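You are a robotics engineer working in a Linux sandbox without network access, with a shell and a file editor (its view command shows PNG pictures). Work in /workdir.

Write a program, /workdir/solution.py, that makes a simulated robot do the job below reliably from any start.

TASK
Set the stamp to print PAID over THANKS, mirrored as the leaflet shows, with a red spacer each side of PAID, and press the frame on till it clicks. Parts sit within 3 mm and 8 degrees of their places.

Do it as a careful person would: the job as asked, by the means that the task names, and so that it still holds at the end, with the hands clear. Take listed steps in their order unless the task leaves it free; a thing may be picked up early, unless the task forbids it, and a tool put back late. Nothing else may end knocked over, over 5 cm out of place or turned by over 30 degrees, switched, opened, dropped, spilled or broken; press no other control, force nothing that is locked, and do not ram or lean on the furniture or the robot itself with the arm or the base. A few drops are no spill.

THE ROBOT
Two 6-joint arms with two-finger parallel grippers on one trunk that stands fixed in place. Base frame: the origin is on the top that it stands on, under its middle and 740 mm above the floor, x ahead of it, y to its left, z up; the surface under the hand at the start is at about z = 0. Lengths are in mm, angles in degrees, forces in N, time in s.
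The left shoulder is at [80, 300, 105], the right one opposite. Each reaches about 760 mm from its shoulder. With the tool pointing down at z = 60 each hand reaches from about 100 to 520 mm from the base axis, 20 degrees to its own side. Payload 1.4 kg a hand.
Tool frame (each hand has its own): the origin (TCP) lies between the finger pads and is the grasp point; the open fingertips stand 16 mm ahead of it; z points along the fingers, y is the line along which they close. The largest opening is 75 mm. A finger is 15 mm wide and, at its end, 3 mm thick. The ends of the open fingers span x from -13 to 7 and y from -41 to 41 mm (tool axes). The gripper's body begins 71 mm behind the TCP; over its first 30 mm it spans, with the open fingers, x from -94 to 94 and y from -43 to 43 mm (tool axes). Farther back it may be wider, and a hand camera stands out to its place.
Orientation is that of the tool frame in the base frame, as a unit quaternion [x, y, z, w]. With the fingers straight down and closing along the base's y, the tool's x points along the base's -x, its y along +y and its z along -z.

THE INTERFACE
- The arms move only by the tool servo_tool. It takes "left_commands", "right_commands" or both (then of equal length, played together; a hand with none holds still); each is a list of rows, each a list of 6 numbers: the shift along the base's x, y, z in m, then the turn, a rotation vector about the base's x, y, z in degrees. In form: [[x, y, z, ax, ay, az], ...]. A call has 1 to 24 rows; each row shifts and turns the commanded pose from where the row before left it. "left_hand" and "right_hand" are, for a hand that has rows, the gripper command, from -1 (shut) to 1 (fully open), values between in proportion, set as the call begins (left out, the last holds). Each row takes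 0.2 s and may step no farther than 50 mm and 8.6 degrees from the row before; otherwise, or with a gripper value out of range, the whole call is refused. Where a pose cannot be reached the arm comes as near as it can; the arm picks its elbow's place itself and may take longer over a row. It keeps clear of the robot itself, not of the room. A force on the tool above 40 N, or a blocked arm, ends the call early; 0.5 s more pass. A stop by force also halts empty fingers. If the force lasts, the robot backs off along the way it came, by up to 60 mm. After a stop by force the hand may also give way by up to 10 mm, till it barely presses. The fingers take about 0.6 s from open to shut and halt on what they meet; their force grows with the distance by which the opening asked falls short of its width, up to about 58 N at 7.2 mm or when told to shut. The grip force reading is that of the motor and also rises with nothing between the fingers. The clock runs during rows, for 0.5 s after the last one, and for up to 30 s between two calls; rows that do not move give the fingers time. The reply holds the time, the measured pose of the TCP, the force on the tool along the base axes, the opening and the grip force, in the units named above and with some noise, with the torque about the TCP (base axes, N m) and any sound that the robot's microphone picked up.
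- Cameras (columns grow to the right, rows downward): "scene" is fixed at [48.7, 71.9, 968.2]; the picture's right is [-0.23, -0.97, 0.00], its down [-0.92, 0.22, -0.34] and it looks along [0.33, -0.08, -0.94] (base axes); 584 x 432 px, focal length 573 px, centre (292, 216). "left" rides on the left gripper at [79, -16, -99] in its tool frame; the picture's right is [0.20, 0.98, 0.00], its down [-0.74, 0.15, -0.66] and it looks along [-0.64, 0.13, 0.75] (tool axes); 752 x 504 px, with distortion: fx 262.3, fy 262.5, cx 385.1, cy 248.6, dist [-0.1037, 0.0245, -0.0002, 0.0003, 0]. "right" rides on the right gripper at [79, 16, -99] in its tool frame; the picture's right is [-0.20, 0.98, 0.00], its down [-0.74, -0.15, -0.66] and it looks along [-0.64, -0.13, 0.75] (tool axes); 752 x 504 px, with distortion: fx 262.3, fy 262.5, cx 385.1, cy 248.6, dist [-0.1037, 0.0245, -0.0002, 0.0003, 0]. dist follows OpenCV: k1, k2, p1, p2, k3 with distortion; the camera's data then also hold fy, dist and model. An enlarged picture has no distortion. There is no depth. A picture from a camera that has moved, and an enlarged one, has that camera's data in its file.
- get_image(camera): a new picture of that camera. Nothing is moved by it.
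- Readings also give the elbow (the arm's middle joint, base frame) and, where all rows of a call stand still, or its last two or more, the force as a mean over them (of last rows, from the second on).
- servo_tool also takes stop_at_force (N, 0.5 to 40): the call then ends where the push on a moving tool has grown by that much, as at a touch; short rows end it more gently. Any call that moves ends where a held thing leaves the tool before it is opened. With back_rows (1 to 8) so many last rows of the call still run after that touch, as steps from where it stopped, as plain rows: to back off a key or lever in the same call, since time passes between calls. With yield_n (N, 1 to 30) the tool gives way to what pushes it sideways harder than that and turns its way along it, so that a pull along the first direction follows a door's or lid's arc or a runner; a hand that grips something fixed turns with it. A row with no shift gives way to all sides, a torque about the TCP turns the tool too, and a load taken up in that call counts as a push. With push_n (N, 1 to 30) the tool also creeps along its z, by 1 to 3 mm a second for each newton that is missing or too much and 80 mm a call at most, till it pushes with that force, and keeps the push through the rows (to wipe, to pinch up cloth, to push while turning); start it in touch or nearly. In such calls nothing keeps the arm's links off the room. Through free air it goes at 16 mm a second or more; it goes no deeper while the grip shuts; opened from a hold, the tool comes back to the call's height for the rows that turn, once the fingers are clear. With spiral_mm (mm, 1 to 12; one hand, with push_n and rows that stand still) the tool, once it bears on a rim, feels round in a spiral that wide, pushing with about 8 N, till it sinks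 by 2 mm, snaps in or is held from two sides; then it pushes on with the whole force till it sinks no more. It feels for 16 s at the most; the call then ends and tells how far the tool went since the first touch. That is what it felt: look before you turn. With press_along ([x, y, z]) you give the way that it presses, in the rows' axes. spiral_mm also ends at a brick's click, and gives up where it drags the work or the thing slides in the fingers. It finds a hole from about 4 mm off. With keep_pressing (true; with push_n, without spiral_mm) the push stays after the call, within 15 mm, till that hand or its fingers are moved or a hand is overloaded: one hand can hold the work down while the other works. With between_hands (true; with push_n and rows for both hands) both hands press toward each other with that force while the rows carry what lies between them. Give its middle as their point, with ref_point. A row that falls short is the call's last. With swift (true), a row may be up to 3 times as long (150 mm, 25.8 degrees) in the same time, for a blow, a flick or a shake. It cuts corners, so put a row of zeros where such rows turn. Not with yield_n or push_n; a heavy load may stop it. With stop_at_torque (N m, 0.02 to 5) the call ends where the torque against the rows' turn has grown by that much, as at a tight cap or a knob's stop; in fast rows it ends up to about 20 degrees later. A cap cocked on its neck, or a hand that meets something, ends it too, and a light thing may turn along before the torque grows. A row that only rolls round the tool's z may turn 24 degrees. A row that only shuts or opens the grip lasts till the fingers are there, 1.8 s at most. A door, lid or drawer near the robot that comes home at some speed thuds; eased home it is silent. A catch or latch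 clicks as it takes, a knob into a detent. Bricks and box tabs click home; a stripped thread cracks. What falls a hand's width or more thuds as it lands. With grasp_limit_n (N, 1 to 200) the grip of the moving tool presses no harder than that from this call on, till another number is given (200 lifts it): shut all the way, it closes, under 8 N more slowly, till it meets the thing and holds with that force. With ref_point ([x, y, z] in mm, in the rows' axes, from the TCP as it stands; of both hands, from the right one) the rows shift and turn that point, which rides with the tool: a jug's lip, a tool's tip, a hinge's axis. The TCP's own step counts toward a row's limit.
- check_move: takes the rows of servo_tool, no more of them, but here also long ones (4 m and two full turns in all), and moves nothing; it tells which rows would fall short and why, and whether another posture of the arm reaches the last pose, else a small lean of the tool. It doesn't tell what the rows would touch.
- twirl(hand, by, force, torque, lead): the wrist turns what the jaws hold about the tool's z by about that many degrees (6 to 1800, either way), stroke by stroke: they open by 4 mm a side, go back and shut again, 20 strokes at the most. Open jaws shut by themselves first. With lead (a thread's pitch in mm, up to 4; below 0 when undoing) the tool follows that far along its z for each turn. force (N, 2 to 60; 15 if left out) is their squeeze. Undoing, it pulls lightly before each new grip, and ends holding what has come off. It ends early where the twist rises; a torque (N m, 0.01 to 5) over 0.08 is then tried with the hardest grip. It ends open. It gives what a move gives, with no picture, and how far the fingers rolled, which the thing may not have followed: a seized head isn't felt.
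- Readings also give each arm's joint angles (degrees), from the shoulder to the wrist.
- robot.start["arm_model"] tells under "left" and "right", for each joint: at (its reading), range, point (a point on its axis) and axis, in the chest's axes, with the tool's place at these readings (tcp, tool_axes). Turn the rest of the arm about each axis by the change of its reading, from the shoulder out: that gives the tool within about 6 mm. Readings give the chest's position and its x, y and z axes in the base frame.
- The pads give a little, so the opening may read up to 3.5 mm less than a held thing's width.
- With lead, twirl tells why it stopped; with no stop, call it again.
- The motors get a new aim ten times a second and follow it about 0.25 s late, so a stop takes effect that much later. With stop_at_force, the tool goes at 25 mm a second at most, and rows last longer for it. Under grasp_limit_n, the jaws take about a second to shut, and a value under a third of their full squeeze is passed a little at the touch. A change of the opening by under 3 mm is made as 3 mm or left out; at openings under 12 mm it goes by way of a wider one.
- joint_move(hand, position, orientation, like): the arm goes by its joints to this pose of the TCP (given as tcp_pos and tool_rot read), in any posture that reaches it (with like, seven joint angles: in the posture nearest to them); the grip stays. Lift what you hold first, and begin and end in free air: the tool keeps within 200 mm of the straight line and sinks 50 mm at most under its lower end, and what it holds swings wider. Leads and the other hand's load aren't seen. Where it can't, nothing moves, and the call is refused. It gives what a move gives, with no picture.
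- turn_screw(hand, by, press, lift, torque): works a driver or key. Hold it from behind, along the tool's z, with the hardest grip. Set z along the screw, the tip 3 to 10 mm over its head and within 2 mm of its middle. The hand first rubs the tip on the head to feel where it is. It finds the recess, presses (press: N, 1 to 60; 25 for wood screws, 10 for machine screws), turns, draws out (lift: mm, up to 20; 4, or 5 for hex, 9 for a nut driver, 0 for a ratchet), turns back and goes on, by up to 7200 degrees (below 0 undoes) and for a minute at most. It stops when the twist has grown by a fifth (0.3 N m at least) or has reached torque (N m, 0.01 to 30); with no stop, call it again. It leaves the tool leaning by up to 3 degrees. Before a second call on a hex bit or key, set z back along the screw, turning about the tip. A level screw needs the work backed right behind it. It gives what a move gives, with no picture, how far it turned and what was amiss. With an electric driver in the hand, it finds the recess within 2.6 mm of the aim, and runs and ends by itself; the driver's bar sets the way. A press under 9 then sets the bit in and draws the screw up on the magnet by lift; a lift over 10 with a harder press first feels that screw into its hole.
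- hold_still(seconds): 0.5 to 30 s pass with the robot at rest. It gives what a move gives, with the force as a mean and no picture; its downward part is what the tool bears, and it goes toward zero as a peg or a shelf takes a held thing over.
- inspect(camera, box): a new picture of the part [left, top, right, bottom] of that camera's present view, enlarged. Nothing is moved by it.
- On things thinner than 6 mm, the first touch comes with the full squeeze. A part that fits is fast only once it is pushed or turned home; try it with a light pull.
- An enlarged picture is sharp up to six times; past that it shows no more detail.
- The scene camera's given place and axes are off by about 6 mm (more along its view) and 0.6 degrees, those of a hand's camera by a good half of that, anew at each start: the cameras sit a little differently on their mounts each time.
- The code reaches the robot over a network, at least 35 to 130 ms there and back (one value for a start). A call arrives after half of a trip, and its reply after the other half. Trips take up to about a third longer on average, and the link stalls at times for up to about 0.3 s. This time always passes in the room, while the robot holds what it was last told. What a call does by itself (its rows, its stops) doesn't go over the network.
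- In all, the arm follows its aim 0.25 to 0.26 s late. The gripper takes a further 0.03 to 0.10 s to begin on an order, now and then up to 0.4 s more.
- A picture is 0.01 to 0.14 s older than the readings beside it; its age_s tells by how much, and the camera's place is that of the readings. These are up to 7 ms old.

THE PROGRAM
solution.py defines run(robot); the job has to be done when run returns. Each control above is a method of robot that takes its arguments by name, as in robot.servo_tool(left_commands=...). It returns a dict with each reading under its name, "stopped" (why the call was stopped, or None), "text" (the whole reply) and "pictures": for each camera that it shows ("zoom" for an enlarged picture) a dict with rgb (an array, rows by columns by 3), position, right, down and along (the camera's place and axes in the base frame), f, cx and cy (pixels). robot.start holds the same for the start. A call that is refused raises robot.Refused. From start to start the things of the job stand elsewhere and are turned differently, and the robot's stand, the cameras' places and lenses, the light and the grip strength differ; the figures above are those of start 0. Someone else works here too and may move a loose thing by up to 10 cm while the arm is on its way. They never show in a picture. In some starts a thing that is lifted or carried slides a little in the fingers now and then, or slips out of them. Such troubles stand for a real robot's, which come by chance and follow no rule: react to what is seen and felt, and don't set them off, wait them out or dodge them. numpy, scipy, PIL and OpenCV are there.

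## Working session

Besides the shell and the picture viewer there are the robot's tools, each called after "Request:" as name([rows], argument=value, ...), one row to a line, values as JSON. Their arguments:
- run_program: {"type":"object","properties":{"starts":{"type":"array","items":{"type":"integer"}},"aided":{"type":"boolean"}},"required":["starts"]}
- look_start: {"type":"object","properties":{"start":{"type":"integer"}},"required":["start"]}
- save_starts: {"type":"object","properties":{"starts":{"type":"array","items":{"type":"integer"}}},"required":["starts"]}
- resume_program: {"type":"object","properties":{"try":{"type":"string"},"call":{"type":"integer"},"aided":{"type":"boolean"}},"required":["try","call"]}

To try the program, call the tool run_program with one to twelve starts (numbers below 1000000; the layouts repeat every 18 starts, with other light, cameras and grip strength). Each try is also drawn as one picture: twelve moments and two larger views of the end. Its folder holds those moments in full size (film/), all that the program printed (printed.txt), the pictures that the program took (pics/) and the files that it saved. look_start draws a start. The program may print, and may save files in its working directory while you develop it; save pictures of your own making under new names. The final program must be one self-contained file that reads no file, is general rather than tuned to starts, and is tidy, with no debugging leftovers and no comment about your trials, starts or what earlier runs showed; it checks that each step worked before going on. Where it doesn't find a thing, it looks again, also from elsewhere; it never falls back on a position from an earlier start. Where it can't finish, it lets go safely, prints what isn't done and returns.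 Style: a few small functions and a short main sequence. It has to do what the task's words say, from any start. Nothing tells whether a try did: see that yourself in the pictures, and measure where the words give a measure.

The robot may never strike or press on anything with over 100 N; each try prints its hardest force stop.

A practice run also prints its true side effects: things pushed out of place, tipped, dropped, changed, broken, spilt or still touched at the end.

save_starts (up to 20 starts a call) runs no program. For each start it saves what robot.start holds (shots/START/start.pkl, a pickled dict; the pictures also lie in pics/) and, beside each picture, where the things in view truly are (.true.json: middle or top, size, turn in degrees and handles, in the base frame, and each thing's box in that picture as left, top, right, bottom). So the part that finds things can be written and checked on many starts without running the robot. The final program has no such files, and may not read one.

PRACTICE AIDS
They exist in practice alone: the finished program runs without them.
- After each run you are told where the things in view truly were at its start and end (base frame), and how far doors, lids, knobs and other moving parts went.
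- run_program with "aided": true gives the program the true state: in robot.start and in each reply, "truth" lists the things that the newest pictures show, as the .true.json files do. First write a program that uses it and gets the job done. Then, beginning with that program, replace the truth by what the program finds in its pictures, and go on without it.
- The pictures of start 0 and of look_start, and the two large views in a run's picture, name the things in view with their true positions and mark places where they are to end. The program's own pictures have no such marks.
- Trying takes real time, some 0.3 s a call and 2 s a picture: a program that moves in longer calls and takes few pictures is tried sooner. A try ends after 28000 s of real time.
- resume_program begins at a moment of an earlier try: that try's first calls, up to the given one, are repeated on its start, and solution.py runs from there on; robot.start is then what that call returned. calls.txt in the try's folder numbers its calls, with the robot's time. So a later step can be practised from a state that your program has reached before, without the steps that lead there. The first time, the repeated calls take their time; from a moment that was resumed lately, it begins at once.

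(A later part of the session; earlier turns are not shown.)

Request:
run_program(starts=[0], aided=true)

```text
start 0: the program ran to its end; ended at 14 s after 19 calls; force stops 0; side effects: none; picture: runs/002_start0/film.png
truly, at the start (base frame, mm): stamp mount middle [336.0, 84.0, 18.0], turned -28.0 degrees; blank spacer middle [388.0, 0.0, 7.0], turned -9.0 degrees; letter p block middle [489.0, 3.0, 7.0], turned -168.0 degrees; letter a block middle [477.0, -249.0, 21.0], turned -79.0 degrees; letter i block middle [263.0, -268.0, 21.0], turned 28.0 degrees; letter d block middle [88.0, -117.0, 13.0], turned 53.0 degrees; blank spacer middle [484.0, -65.0, 19.0], turned 79.0 degrees; letter t block middle [111.0, -45.0, 13.0], turned 151.0 degrees; letter h block middle [408.0, -270.0, 21.0], turned 86.0 degrees; letter a block middle [389.0, -59.0, 21.0], turned 76.0 degrees; letter n block middle [314.0, -183.0, 21.0], turned -108.0 degrees; letter k block middle [341.0, -99.0, 21.0], turned 35.0 degrees; letter s block middle [162.0, -233.0, 13.0], turned 100.0 degrees; type frame middle [454.0, -128.0, 13.0], turned 1.0 degrees; letter l block middle [365.0, -178.0, 21.0], turned 176.0 degrees; type board middle [370.0, -150.0, 4.0], turned -90.0 degrees
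truly, at the end (base frame, mm): stamp mount middle [336.0, 84.0, 18.0], turned -28.0 degrees; blank spacer middle [388.0, 0.0, 7.0], turned -9.0 degrees; letter p block middle [489.0, 3.0, 7.0], turned -168.0 degrees; letter a block middle [477.0, -249.0, 21.0], turned -79.0 degrees; letter i block middle [263.0, -268.0, 21.0], turned 28.0 degrees; letter d block middle [88.0, -117.0, 13.0], turned 53.0 degrees; blank spacer middle [484.0, -65.0, 19.0], turned 79.0 degrees; letter t block middle [111.0, -45.0, 13.0], turned 151.0 degrees; letter h block middle [408.0, -270.0, 21.0], turned 86.0 degrees; letter a block middle [389.0, -59.0, 21.0], turned 76.0 degrees; letter n block middle [314.0, -183.0, 21.0], turned -108.0 degrees; letter k block middle [341.0, -99.0, 21.0], turned 35.0 degrees; letter s block middle [162.0, -233.0, 13.0], turned 100.0 degrees; type frame middle [454.0, -128.0, 13.0], turned 1.0 degrees; letter l block middle [365.0, -178.0, 21.0], turned 176.0 degrees; type board middle [370.0, -150.0, 4.0], turned -90.0 degrees
urn about the tool's z of", 'chest position', 'chest axes', 'truth', 'pictures'])
clock: 12.4
left_tcp_pos: [379.5, 201.8, 200.2]
left_tool_rot: [-0.005, 0.966, 0.0, 0.258]
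left_ft_force: [0.4, 0.0, 1.2]
left_wrist_torque: [0.02, -0.04, 0.05]
left_finger_gap: 75.0
left_finger_force: 0.1
left_joint angles: [19.7, -1.6, 0.0, 91.0, 62.3, 99.9, 17.8]
left_elbow: [72.1, 296.1, 368.9]
right_tcp_pos: [450.1, -130.0, 60.4]
right_tool_rot: [-0.003, 1.0, 0.005, 0.001]
right_ft_force: [-5.7, -2.0, -1.0]
right_wrist_torque: [0.02, -0.04, 0.01]
right_finger_gap: 75.0
right_finger_force: 0.0
right_joint angles: [21.2, 47.1, 0.0, 52.9, 79.6, 89.4, 20.9]
right_elbow: [259.1, -223.0, 285.0]
right joints allow a turn about the tool's z of: [90.0, -140.0]
chest position: [-0.1, 0.1, 104.9]
chest axes: [[1.0, 0.0, 0.0], [0.0, 1.0, 0.0], [0.0, 0.0, 1.0]] [] dict_keys(['stopped', 'text', 'clock', 'left_tcp_pos', 'left_tool_rot', 'left_ft_force', 'left_wrist_torque', 'left_finger_gap', 'left_finger_force', 'left_joint angles', 'left_elbow', 'right_tcp_pos', 'right_tool_rot', 'right_ft_force', 'right_wrist_torque', 'right_finger_gap', 'right_finger_force', 'right_joint angles', 'right_elbow', "right joints allow a turn about the tool's z of", 'chest position', 'chest axes', 'truth', 'pictures'])
clock: 13.8
left_tcp_pos: [379.5, 201.6, 200.2]
left_tool_rot: [-0.005, 0.966, 0.0, 0.257]
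left_ft_force: [1.4, -0.5, 0.5]
left_wrist_torque: [0.05, 0.0, 0.0]
left_finger_gap: 75.0
left_finger_force: 0.0
left_joint angles: [19.7, -1.6, 0.0, 91.0, 62.3, 99.9, 17.8]
left_elbow: [72.1, 296.1, 368.9]
right_tcp_pos: [351.8, -148.8, 69.4]
right_tool_rot: [0.004, 1.0, -0.005, -0.004]
right_ft_force: [2.9, 0.9, 0.5]
right_wrist_torque: [-0.01, 0.01, 0.05]
right_finger_gap: 75.0
right_finger_force: 0.0
right_joint angles: [24.3, 22.6, 0.0, 90.2, 67.8, 90.3, 24.8]
right_elbow: [171.1, -250.0, 349.2]
right joints allow a turn about the tool's z of: [90.0, -150.0]
chest position: [-0.1, 0.1, 104.9]
chest axes: [[1.0, 0.0, 0.0], [0.0, 1.0, 0.0], [0.0, 0.0, 1.0]] [] dict_keys(['stopped', 'text', 'clock', 'left_tcp_pos', 'left_tool_rot', 'left_ft_force', 'left_wrist_torque', 'left_finger_gap', 'left_finger_force', 'left_joint angles', 'left_elbow', 'right_tcp_pos', 'right_tool_rot', 'right_ft_force', 'right_wrist_torque', 'right_finger_gap', 'right_finger_force', 'right_joint angles', 'right_elbow', "right joints allow a turn about the tool's z of", 'chest position', 'chest axes', 'truth', 'pictures'])
```

```bash
cd /workdir; ls -R runs/002_start0 | head -80; head -c 5000 runs/002_start0/printed.txt; cat runs/002_start0/calls.txt | cut -c1-200
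```

```text
runs/002_start0:
calls.txt
film
film.png
pics
printed.txt
solution.py

runs/002_start0/film:
00_0s.png
01_0s.png
02_8s.png
03_8s.png
04_8s.png
05_8s.png
06_14s.png
07_14s.png
08_14s.png
09_14s.png
10_14s.png
11_14s.png

runs/002_start0/pics:
000_left.json
000_left.png
000_right.json
000_right.png
000_scene.json
000_scene.png
001_zoom.json
001_zoom.png
002_zoom.json
002_zoom.png
003_zoom.json
003_zoom.png
004_zoom.json
004_zoom.png
005_zoom.json
005_zoom.png
006_zoom.json
006_zoom.png
009_zoom.json
009_zoom.png
011_zoom.json
011_zoom.png
014_zoom.json
014_zoom.png
016_zoom.json
016_zoom.png
018_zoom.json
018_zoom.png
021_zoom.json
021_zoom.png
5.40 times; it has an f, cx and cy of its own {'position': array([ 48.7,  71.9, 968.2]), 'right': array([-0.2299, -0.9732,  0.    ]), 'down': array([-0.9167,  0.2166, -0.3357]), 'along': array([ 0.3267, -0.0772, -0.942 ]), 'f': 3095.7, 'cx': 5.8, 'cy': 518.4, 'age_s': 0.043} (432, 584, 3)
clock: 2.2
left_tcp_pos: [338.4, 150.0, 157.2]
left_tool_rot: [0.001, 1.0, -0.001, -0.005]
left_ft_force: [0.0, 0.0, -0.9]
left_wrist_torque: [0.0, 0.01, -0.02]
left_finger_gap: 75.0
left_finger_force: 0.1
left_joint angles: [24.8, 19.8, 0.0, 74.1, 86.7, 89.7, 24.7]
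left_elbow: [159.0, 253.8, 352.9]
right_tcp_pos: [398.3, -296.1, 116.9]
right_tool_rot: [-0.002, 1.0, 0.002, -0.016]
right_ft_force: [-0.6, -0.4, 0.0]
right_wrist_torque: [-0.01, 0.0, 0.01]
right_finger_gap: 75.0
right_finger_force: 0.1
right_joint angles: [0.4, 26.6, 0.0, 73.9, 81.3, 89.6, 0.3]
right_elbow: [198.1, -299.2, 340.9]
left joints allow a turn about the tool's z of: [150.0, -90.0]
chest position: [-0.1, 0.1, 104.9]
chest axes: [[1.0, 0.0, 0.0], [0.0, 1.0, 0.0], [0.0, 0.0, 1.0]] [] dict_keys(['stopped', 'text', 'clock', 'left_tcp_pos', 'left_tool_rot', 'left_ft_force', 'left_wrist_torque', 'left_finger_gap', 'left_finger_force', 'left_joint angles', 'left_elbow', 'right_tcp_pos', 'right_tool_rot', 'right_ft_force', 'right_wrist_torque', 'right_finger_gap', 'right_finger_force', 'right_joint angles', 'right_elbow', "left joints allow a turn about the tool's z of", 'chest position', 'chest axes', 'truth', 'pictures'])
clock: 3.4
left_tcp_pos: [340.2, 83.3, 104.8]
left_tool_rot: [0.001, 1.0, -0.002, 0.004]
left_ft_force: [0.3, -0.9, 0.6]
left_wrist_torque: [0.0, 0.03, -0.03]
left_finger_gap: 75.0
left_finger_force: 0.0
left_joint angles: [33.8, 26.1, 0.0, 76.9, 76.6, 90.0, 33.7]
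left_elbow: [173.1, 224.1, 341.8]
right_tcp_pos: [398.3, -296.1, 116.9]
right_tool_rot: [-0.001, 1.0, 0.002, -0.016]
right_ft_force: [0.0, -0.1, -0.2]
right_wrist_torque: [-0.02, -0.01, 0.04]
right_finger_gap: 75.0
right_finger_force: 0.0
right_joint angles: [0.4, 26.6, 0.0, 73.9, 81.3, 89.6, 0.3]
right_elbow: [198.1, -299.2, 340.9]
left joints allow a turn about the tool's z of: [160.0, -80.0]
chest position: [-0.1, 0.1, 104.9]
chest axes: [[1.0, 0.0, 0.0], [0.0, 1.0, 0.0], [0.0, 0.0, 1.0]] [] dict_keys(['stopped', 'text', 'clock', 'left_tcp_pos', 'left_tool_rot', 'left_ft_force', 'left_wrist_torque', 'left_finger_gap', 'left_finger_force', 'left_joint angles', 'left_elbow', 'right_tcp_pos', 'right_tool_rot', 'right_ft_force', 'right_wrist_torque', 'right_finger_gap', 'right_finger_force', 'right_joint angles', 'right_elbow', "left joints allow a turn about the tool's z of", 'chest position', 'chest axes', 'truth', 'pictures'])
1.86 times; it has an f, cx and cy of its own {'position': array([260.5,  66.9, 204.1]), 'right': array([-0.2009,  0.9797, -0.0038]), 'down': array([0.7339, 0.153 , 0.6619]), 'along': array([ 0.649 ,  0.1302, -0.7497]), 'f': 487.4, 'cx': 344.5, 'cy': 403.5, 'age_s': 0.015} (503, 752, 3)
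clock: 4.8
left_tcp_pos: [341.2, 85.2, 69.3]
left_tool_rot: [0.238, 0.971, 0.003, 0.003]
left_ft_force: [2.3, -1.5, 0.2]
left_wrist_torque: [0.0, 0.01, 0.03]
left_finger_gap: 75.0
left_finger_force: 0.0
left_joint angles: [36.5, 28.5, 0.0, 81.5, 69.8, 90.4, 8.9]
left_elbow: [177.1, 213.1, 337.0]
right_tcp_pos: [398.4, -296.3, 116.9]
right_tool_rot: [-0.001, 1.0, 0.002, -0.016]
right_ft_force: [0.9, -0.2, 0.3]
right_wrist_torque: [-0.01, -0.03, -0.02]
right_finger_gap: 75.0
right_finger_force: 0.1
right_joint angles: [0.4, 26.6, 0.0, 73.9, 81.3, 89.6, 0.3]
right_elbow: [198.1, -299.2, 340.9]
left joints allow a turn about the tool's z of: [130.0, -110.0]
chest position: [-0.1, 0.1, 104.9]
chest axes: [[1.0, 0.0, 0.0], [0.0, 1.0, 0.0], [0.0, 0.0, 1.0]] [] dict_keys(['stopped', 'text', 'clock', 'left_tcp_pos', 'left_tool_rot', 'left_ft_force', 'left_wrist_torque', 'left_finger_gap', 'left_finger_force', 'left_joint angles', 'left_elbow', 'right_tcp_pos', 'right_tool_rot', 'right_ft_force', 'right_wrist_torque', 'right_finger_gap', 'right_finger_force', 'right_joint angles', 'right_elbow', "left joints allow a turn about the tool's z of", 'chest position', 'chest axes', 'truth', 'pictures'])
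clock: 7.8
left_tcp_pos: [339.6, 82.9, 68.8]
left_tool_rot: [-0.511, 0.86, 0.002, -0.001]
left_ft_force: [-1.0, 0.6, 0.0]
left_wrist_torque: [-0.01, 0.02, 0.0]
left_finger_gap: 75.0
left_finger_force: 0.2
left_joint angles: [30.7, 18.3, 0.0, 96.1, 65.9, 90.0, 92.1]
left_elbow: [148.9, 247.1, 355.9]
right_tcp_pos: [398.3, -296.1, 116.9]
right_tool_rot: [-0.002, 1.0, 0.002, -0.016]
right_ft_force: [0.3, -0.6, 0.3]
right_wrist_torque: [0.03, 0.03, -0.02]
right_finger_gap: 75.0
right_finger_force: 0.1
right_joint angles: [0.4, 26.6, 0.0, 73.9, 81.3, 89.6, 0.3]
right_elbow: [198.1, -299.2, 340.9]
left joints allow a turn about the tool's z of: [220.0, -20.0]
chest position: [-0.1, 0.1, 104.9]
chest axes: [[1.0, 0.0, 0.0], [0.0, 1.0, 0.0], [0.0, 0.0, 1.0]] [] dict_keys(['stopped', 'text', 'cloc1 0.1 s inspect
2 0.1 s inspect
3 0.2 s inspect
4 0.3 s inspect
5 0.3 s inspect
6 0.4 s inspect
7 2.2 s servo_tool
8 3.4 s servo_tool
9 3.4 s inspect
10 4.8 s servo_tool
11 4.8 s inspect
12 7.8 s servo_tool
13 7.9 s inspect
14 10.4 s servo_tool
15 10.4 s inspect
16 12.4 s servo_tool
17 12.4 s inspect
18 13.8 s servo_tool
19 13.9 s inspect
```

View /workdir/runs/002_start0/film.png

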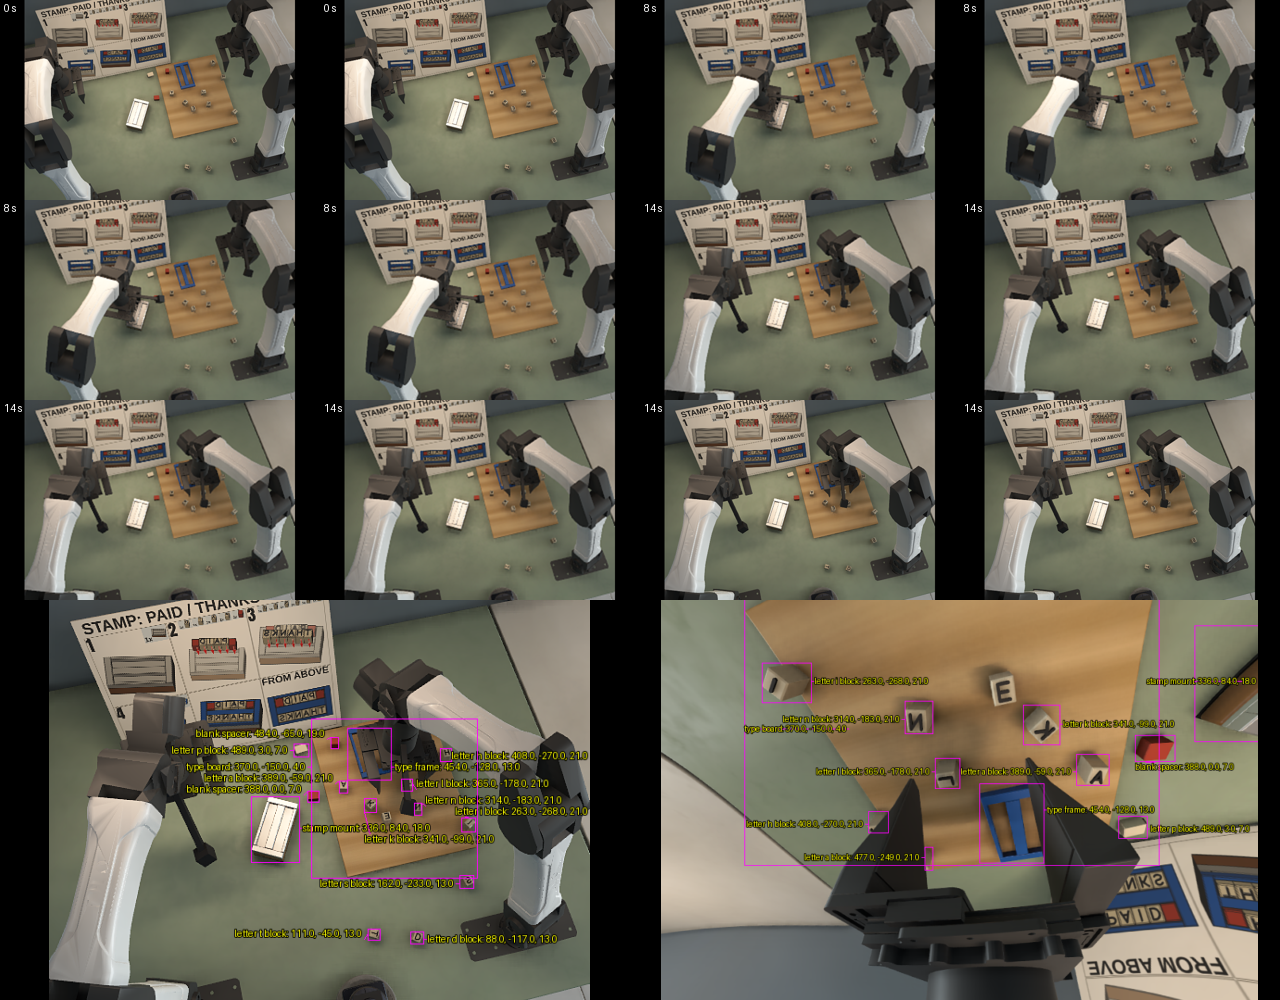

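```bash
cd /workdir; cat > mont.py <<'E'
import sys
from PIL import Image, ImageDraw
def mont(files,out,cols=3,scale=1.0):
    ims=[Image.open(f).convert('RGB') for f in files]
    ims=[i.resize((int(i.width*scale),int(i.height*scale)),Image.LANCZOS) for i in ims]
    w=max(i.width for i in ims);h=max(i.height for i in ims)
    rows=(len(ims)+cols-1)//cols
    M=Image.new('RGB',(w*cols,h*rows))
    for k,i in enumerate(ims):
        ImageDraw.Draw(i).text((3,3),files[k].split('/')[-1],fill=(255,255,0))
        M.paste(i,((k%cols)*w,(k//cols)*h))
    M.save(out)
if __name__=='__main__':
    mont(sys.argv[4:],sys.argv[1],int(sys.argv[2]),float(sys.argv[3]))
E
python3 mont.py /tmp/a.png 3 1 runs/002_start0/pics/00[1-6]_zoom.png; python3 mont.py /tmp/b.png 2 1 runs/002_start0/pics/0{09,11,14,16,18,21}_zoom.png
```

```text
(no output)
```

View /tmp/a.png

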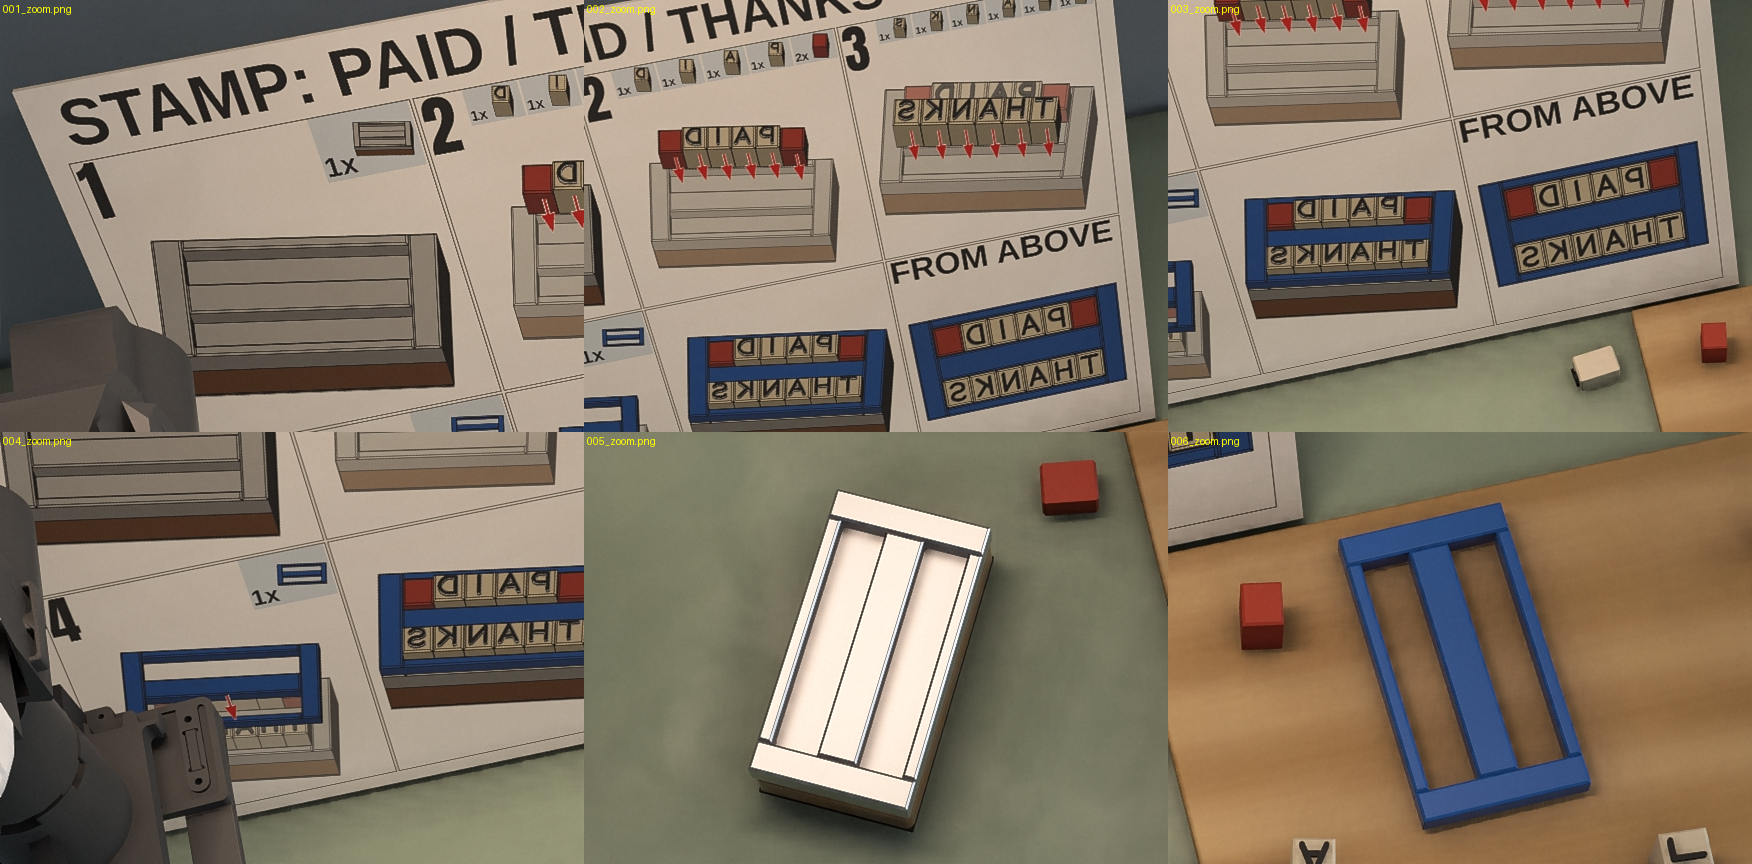

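View /tmp/b.png

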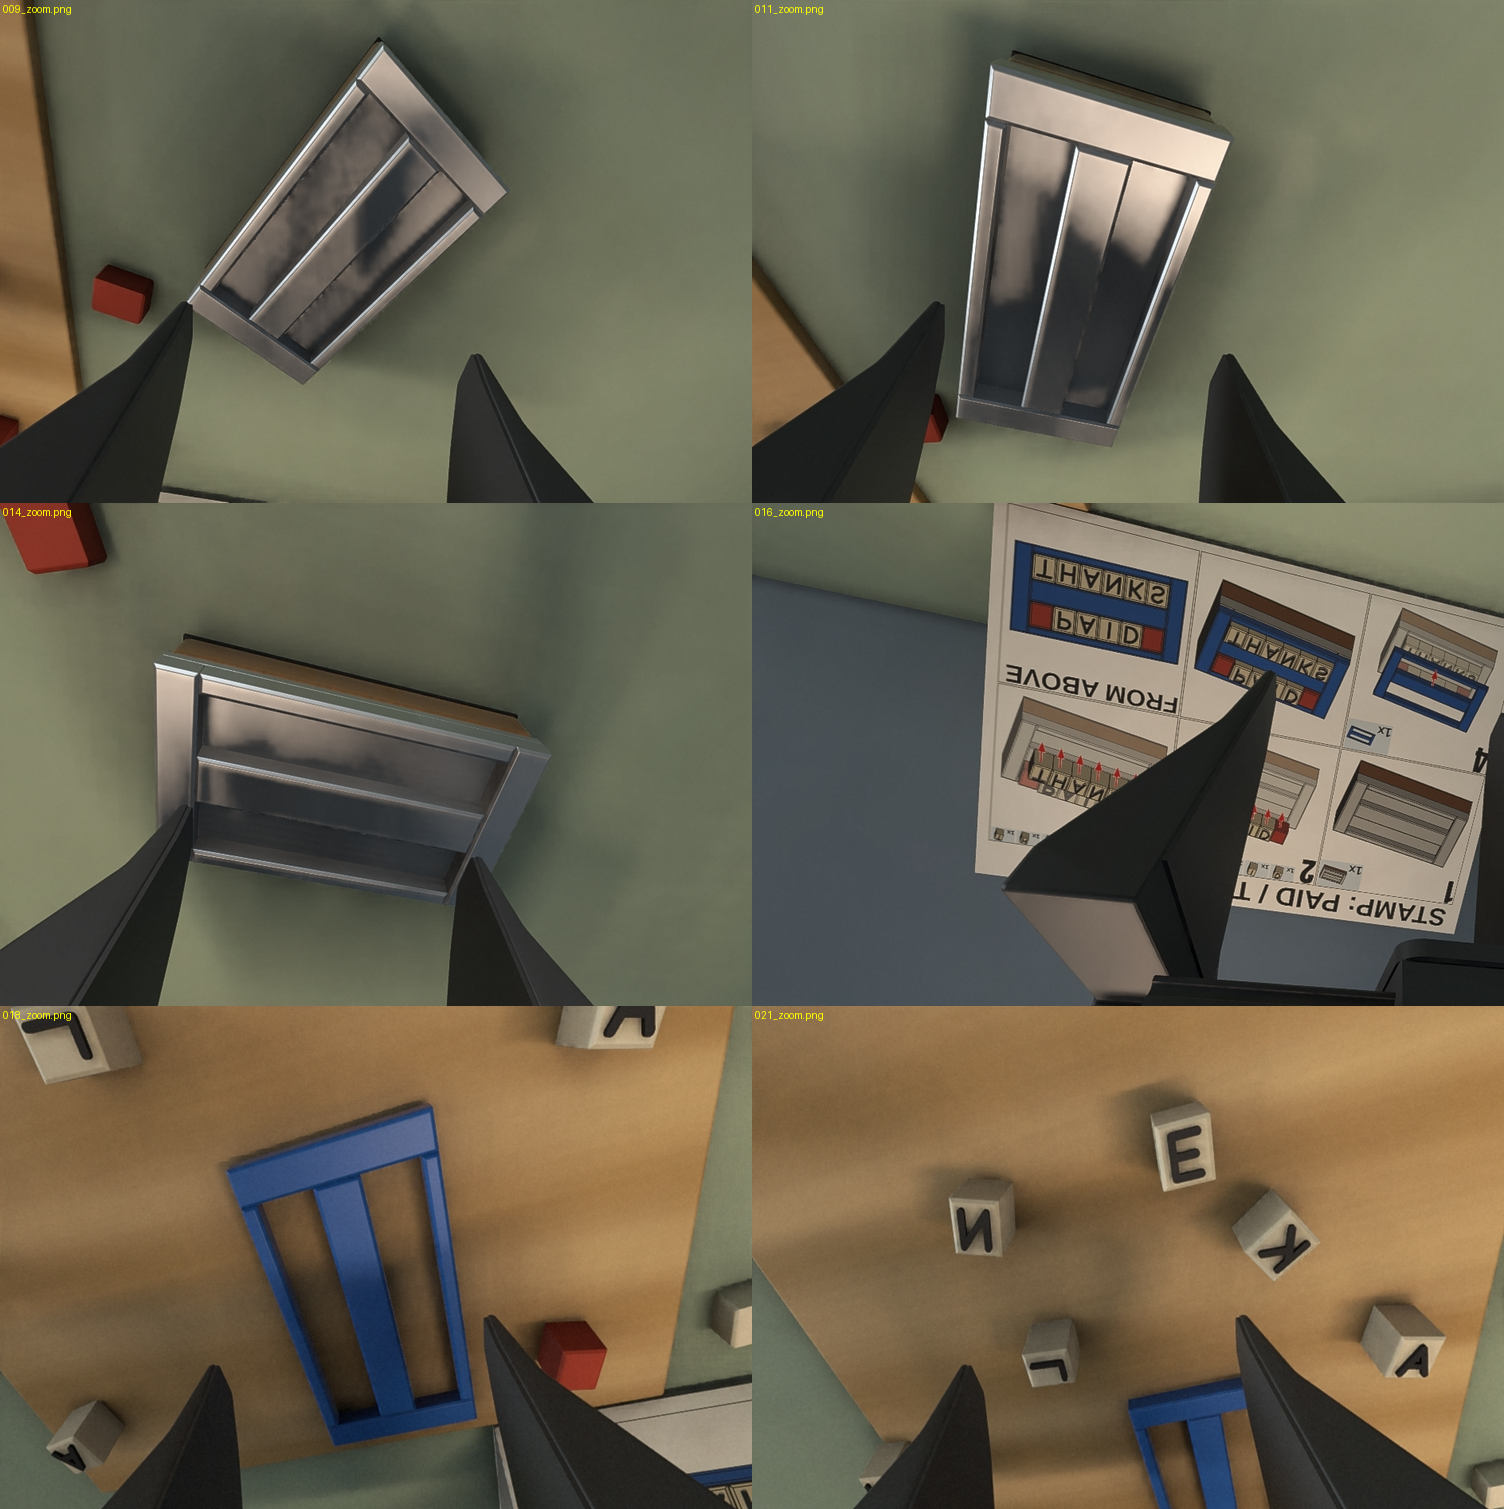

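```bash
cd /workdir; cat > solution.py <<'E'
import numpy as np, pickle
from scipy.spatial.transform import Rotation as Rot

def go(robot, st, hand, p, R=None, grip=None):
    p0=np.array(st[hand+'_tcp_pos']); R0=Rot.from_quat(st[hand+'_tool_rot'])
    d=np.array(p)-p0
    rv=np.zeros(3) if R is None else (R*R0.inv()).as_rotvec(degrees=True)
    n=int(max(1,np.ceil(np.linalg.norm(d)/30),np.ceil(np.linalg.norm(rv)/8)))
    rows=[list(d/n/1000)+list(rv/n)]*n
    while rows:
        kw={hand+'_commands':rows[:24]}
        if grip is not None: kw[hand+'_hand']=grip
        r=robot.servo_tool(**kw); rows=rows[24:]
    print(r[hand+'_tcp_pos'],r[hand+'_tool_rot'],r[hand+'_finger_gap'],r['stopped'])
    return r
def proj(c,p):
    d=np.array(p)-c['position']
    return c['cx']+c['f']*(d@c['right'])/(d@c['along']),c['cy']+c['f']*(d@c['down'])/(d@c['along'])
def shot(robot,st,hw,off=(0,0,60)):
    u,v=proj(robot.start['pictures']['scene'],np.array(st['right_tcp_pos'])+off)
    robot.inspect(camera='scene',box=[int(max(0,u-hw)),int(max(0,v-hw*.74)),int(min(584,u+hw)),int(min(432,v+hw*.74))])
def run(robot):
    st=robot.start
    D=Rot.from_quat([0,1,0,0])
    for yaw,g in [(-20,1),(-20,-0.55),(70,-0.55),(70,1),(-110,-0.55)]:
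        st=go(robot,st,'right',[300,-300,120],Rot.from_euler('z',yaw,degrees=True)*D,g)
        shot(robot,st,170,(0,0,80))
        shot(robot,st,55,(0,0,10))
        robot.inspect(camera='right',box=[250,100,550,300])
    r=robot.check_move(right_commands=[[0,0.6,0,0,0,0]])
    print(r)
    r=robot.check_move(right_commands=[[0,0.01,0,0,0,0]])
    print(r)
E
```

```text
(no output)
```

Request:
run_program(starts=[4])

```text
start 4: the program ran to its end; ended at 11 s after 22 calls; force stops 0; side effects: none; picture: runs/003_start4/film.png
truly, at the start (base frame, mm): stamp mount middle [350.0, 191.0, 18.0], turned 86.0 degrees; blank spacer middle [457.0, 46.0, 7.0], turned 173.0 degrees; letter p block middle [336.0, -192.0, 21.0], turned 14.0 degrees; letter a block middle [312.0, -23.0, 21.0], turned 58.0 degrees; letter i block middle [222.0, -33.0, 21.0], turned -33.0 degrees; letter d block middle [229.0, -116.0, 21.0], turned 102.0 degrees; blank spacer middle [370.0, -222.0, 19.0], turned 178.0 degrees; letter h block middle [504.0, -179.0, 21.0], turned -165.0 degrees; letter a block middle [494.0, -9.0, 21.0], turned 171.0 degrees; letter n block middle [389.0, 3.0, 21.0], turned 9.0 degrees; letter k block middle [410.0, -124.0, 21.0], turned -153.0 degrees; type frame middle [485.0, -100.0, 13.0], turned -90.0 degrees; letter l block middle [365.0, -128.0, 21.0], turned 176.0 degrees; type board middle [370.0, -100.0, 4.0], turned -90.0 degrees; stamp leaflet middle [620.0, 170.0, 133.0], turned -90.0 degrees; letter e block middle [310.0, -72.0, 21.0], turned -91.0 degrees
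truly, at the end (base frame, mm): stamp mount middle [350.0, 191.0, 18.0], turned 86.0 degrees; blank spacer middle [457.0, 46.0, 7.0], turned 173.0 degrees; letter p block middle [336.0, -192.0, 21.0], turned 14.0 degrees; letter a block middle [312.0, -23.0, 21.0], turned 58.0 degrees; letter i block middle [222.0, -33.0, 21.0], turned -33.0 degrees; letter d block middle [229.0, -116.0, 21.0], turned 102.0 degrees; blank spacer middle [370.0, -222.0, 19.0], turned 178.0 degrees; letter t block middle [150.0, 0.0, 13.0], turned 91.0 degrees; letter h block middle [504.0, -179.0, 21.0], turned -165.0 degrees; letter a block middle [494.0, -9.0, 21.0], turned 171.0 degrees; letter n block middle [389.0, 3.0, 21.0], turned 9.0 degrees; letter k block middle [410.0, -124.0, 21.0], turned -153.0 degrees; letter s block middle [47.0, -157.0, 13.0], turned 72.0 degrees; type frame middle [485.0, -100.0, 13.0], turned -90.0 degrees; letter l block middle [365.0, -128.0, 21.0], turned 176.0 degrees; type board middle [370.0, -100.0, 4.0], turned -90.0 degrees
[302.1, -298.2, 119.4] [0.17, 0.985, 0.001, -0.003] 75.0 None
[299.5, -300.2, 120.8] [0.175, 0.985, 0.0, 0.0] 16.9 None
[299.4, -302.8, 118.7] [-0.568, 0.823, 0.002, 0.002] 16.9 None
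[299.2, -299.5, 119.5] [-0.576, 0.817, 0.0, 0.0] 75.0 None
[300.6, -297.4, 121.6] [0.896, -0.443, 0.002, -0.003] 17.4 None
{'stopped': None, 'text': 'right hand would fall short: row 1 (row 1: joint 4 at its end (1 is at the shoulder); short by 253.0 mm and 0.0 degrees; no clear posture reaches the last pose from here)', 'right hand would fall short': 'row 1 (row 1: joint 4 at its end (1 is at the shoulder); short by 253.0 mm and 0.0 degrees; no clear posture reaches the last pose from here)', 'pictures': {}}
{'stopped': None, 'text': 'every row is in reach', 'every row is in reach': '', 'pictures': {}}
```

```bash
cd /workdir; f=(runs/003_start4/pics/*zoom.png); python3 mont.py /tmp/a.png 3 0.9 ${f[@]:0:9};  python3 mont.py /tmp/b.png 3 0.9 ${f[@]:9:6}
```

```text
(no output)
```

View /tmp/a.png

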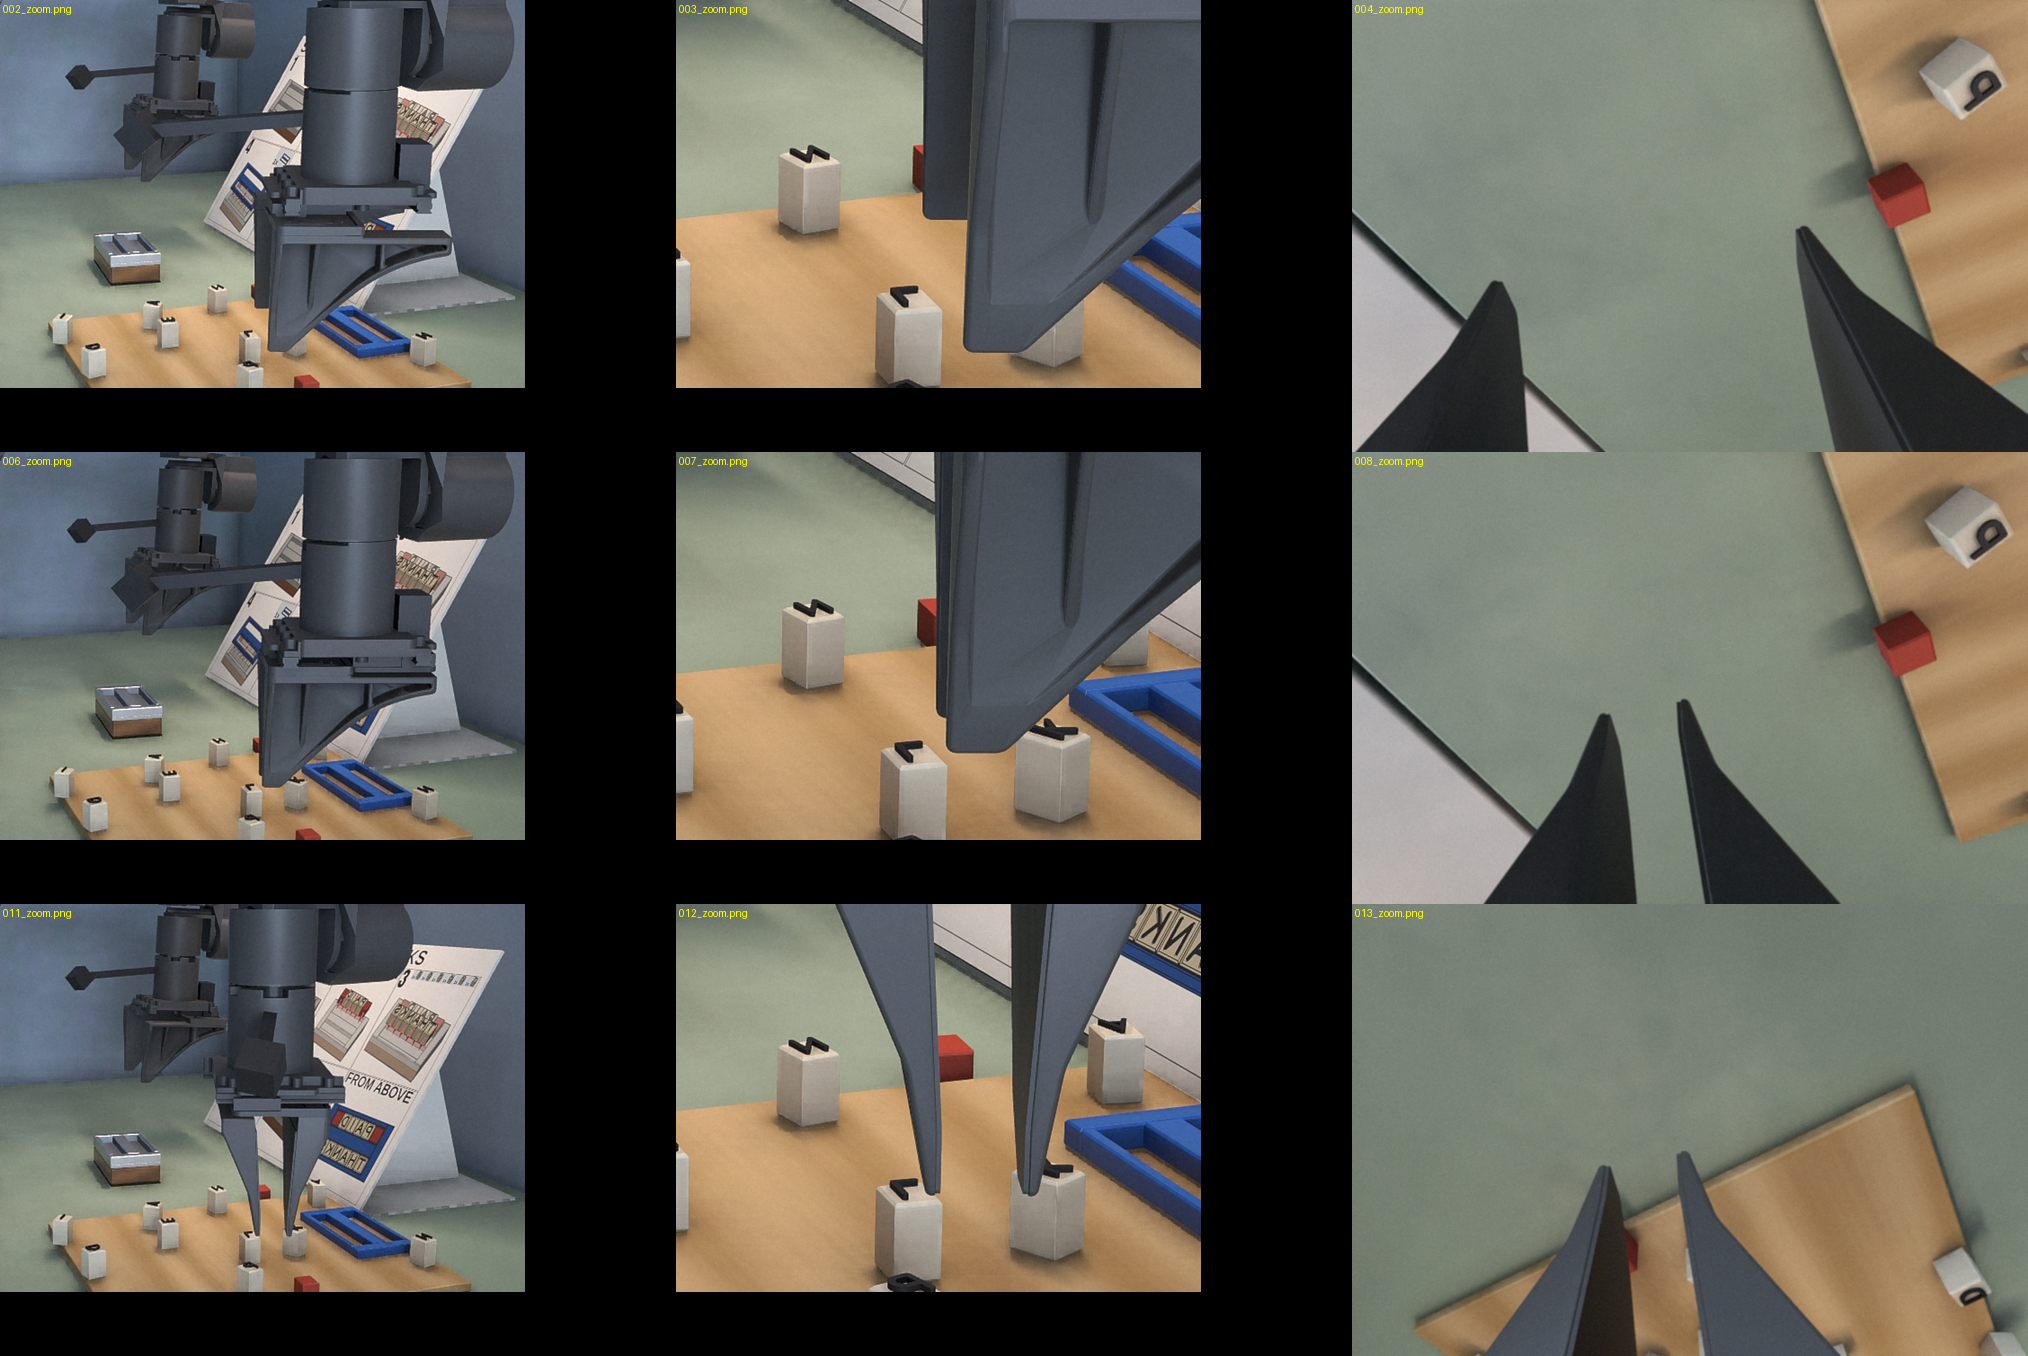

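View /tmp/b.png

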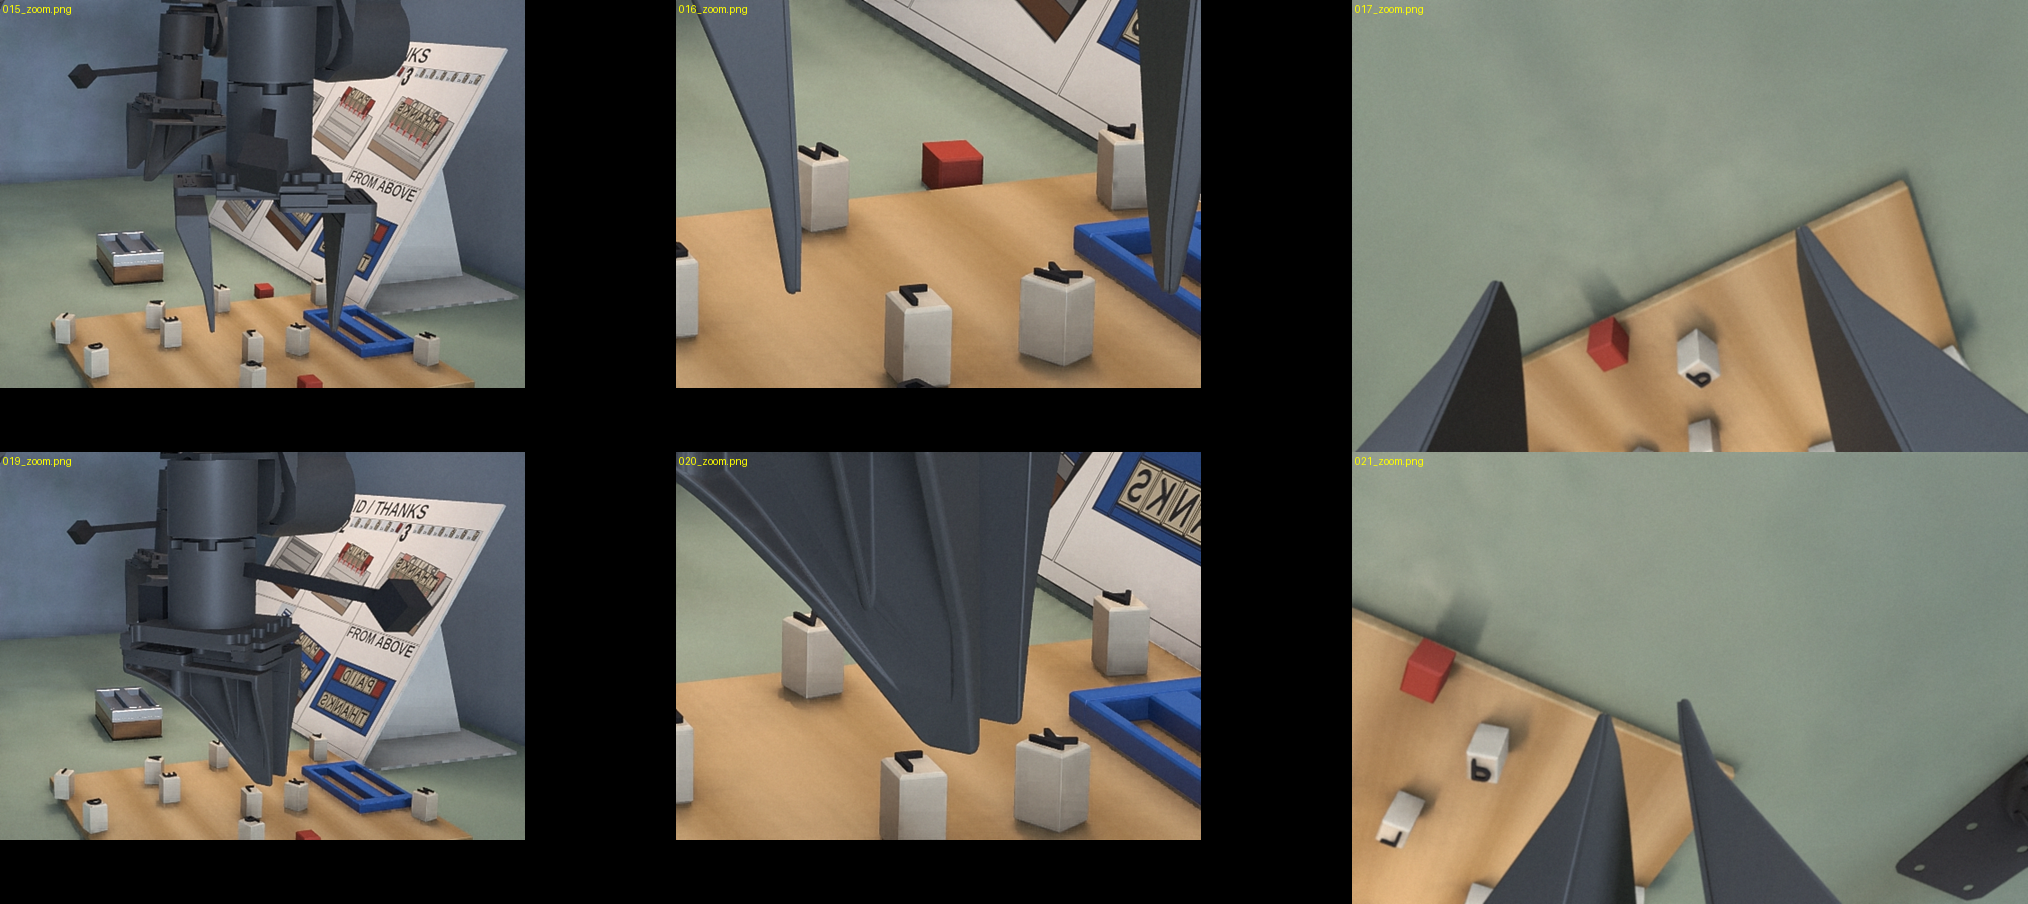

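```bash
cd /workdir; mkdir -p exp; cat > exp/base.py <<'E'
import numpy as np, pickle, cv2
from scipy.spatial.transform import Rotation as Rot
D=Rot.from_quat([0,1,0,0])
def ori(yaw,pitch=0,roll=0):
    return Rot.from_euler('z',yaw,degrees=True)*Rot.from_euler('y',pitch,degrees=True)*Rot.from_euler('x',roll,degrees=True)*D
LOG=[]
class Bot:
    def __init__(s,robot):
        s.r=robot; s.st=robot.start
        s.cmd={h:(np.array(s.st[h+'_tcp_pos']),Rot.from_quat(s.st[h+'_tool_rot'])) for h in('left','right')}
        s.log('start',robot.start)
    def log(s,kind,r,**kw):
        e={k:v for k,v in r.items() if k not in('pictures',)}
        e['pics']={c:{k:(cv2.imencode('.png',v[...,::-1])[1] if k=='rgb' else v) for k,v in p.items()} for c,p in r.get('pictures',{}).items()}
        e['kind']=kind; e['state']={k:v for k,v in s.st.items() if k not in('pictures','truth','arm_model','text')}; e.update(kw); LOG.append(e)
    def servo(s,hand,rows,**kw):
        r=s.r.servo_tool(**{hand+'_commands':[[float(x) for x in row] for row in rows]},**kw); s.st=r; s.log('servo',r,hand=hand,rows=rows); return r
    def go(s,hand,p,R=None,grip=None,step=30,frm='read',**kw):
        p0=np.array(s.st[hand+'_tcp_pos']); R0=Rot.from_quat(s.st[hand+'_tool_rot'])
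        d=np.array(p)-p0
        rv=np.zeros(3) if R is None else (R*R0.inv()).as_rotvec(degrees=True)
        n=int(max(1,np.ceil(np.linalg.norm(d)/step),np.ceil(np.linalg.norm(rv)/8)))
        rows=[list(d/n/1000)+list(rv/n)]*n
        while rows:
            if grip is not None: kw[hand+'_hand']=grip
            r=s.servo(hand,rows[:24],**kw); rows=rows[24:]
        return r
    def img(s,cam,**kw):
        r=s.r.get_image(camera=cam); s.log('img',r,cam=cam,**kw); return r
    def zoom(s,cam,box,**kw):
        r=s.r.inspect(camera=cam,box=[int(x) for x in box]); s.log('zoom',r,cam=cam,**kw); return r
    def save(s):
        pickle.dump(LOG,open('log.pkl','wb'))
E
cat exp/base.py > solution.py; cat >> solution.py <<'E'
def run(robot):
    b=Bot(robot); rng=np.random.default_rng(1)
    r=b.img('right'); print(r.keys(), r['text'])
    for hand,sg in(('right',-1),('left',1)):
        for i in range(30):
            if hand=='right': p=np.array([rng.uniform(220,430),rng.uniform(-260,-20),rng.uniform(80,170)])
            else: p=np.array([rng.uniform(220,400),rng.uniform(-50,100),rng.uniform(90,170)])
            az=np.degrees(np.arctan2(p[1]-300*sg,p[0]-60))
            R=ori(az+rng.uniform(-80,80),rng.uniform(-20,5),rng.uniform(-8,8))
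            r=b.go(hand,p,R)
            print(hand,p.round(),np.round(r[hand+'_tcp_pos']-p,1),(Rot.from_quat(r[hand+'_tool_rot'])*R.inv()).as_rotvec(degrees=True).round(1),r['stopped'])
            b.img(hand)
        b.go(hand,[350,300*sg,150],D)
    b.save()
E
```

```text
(no output)
```

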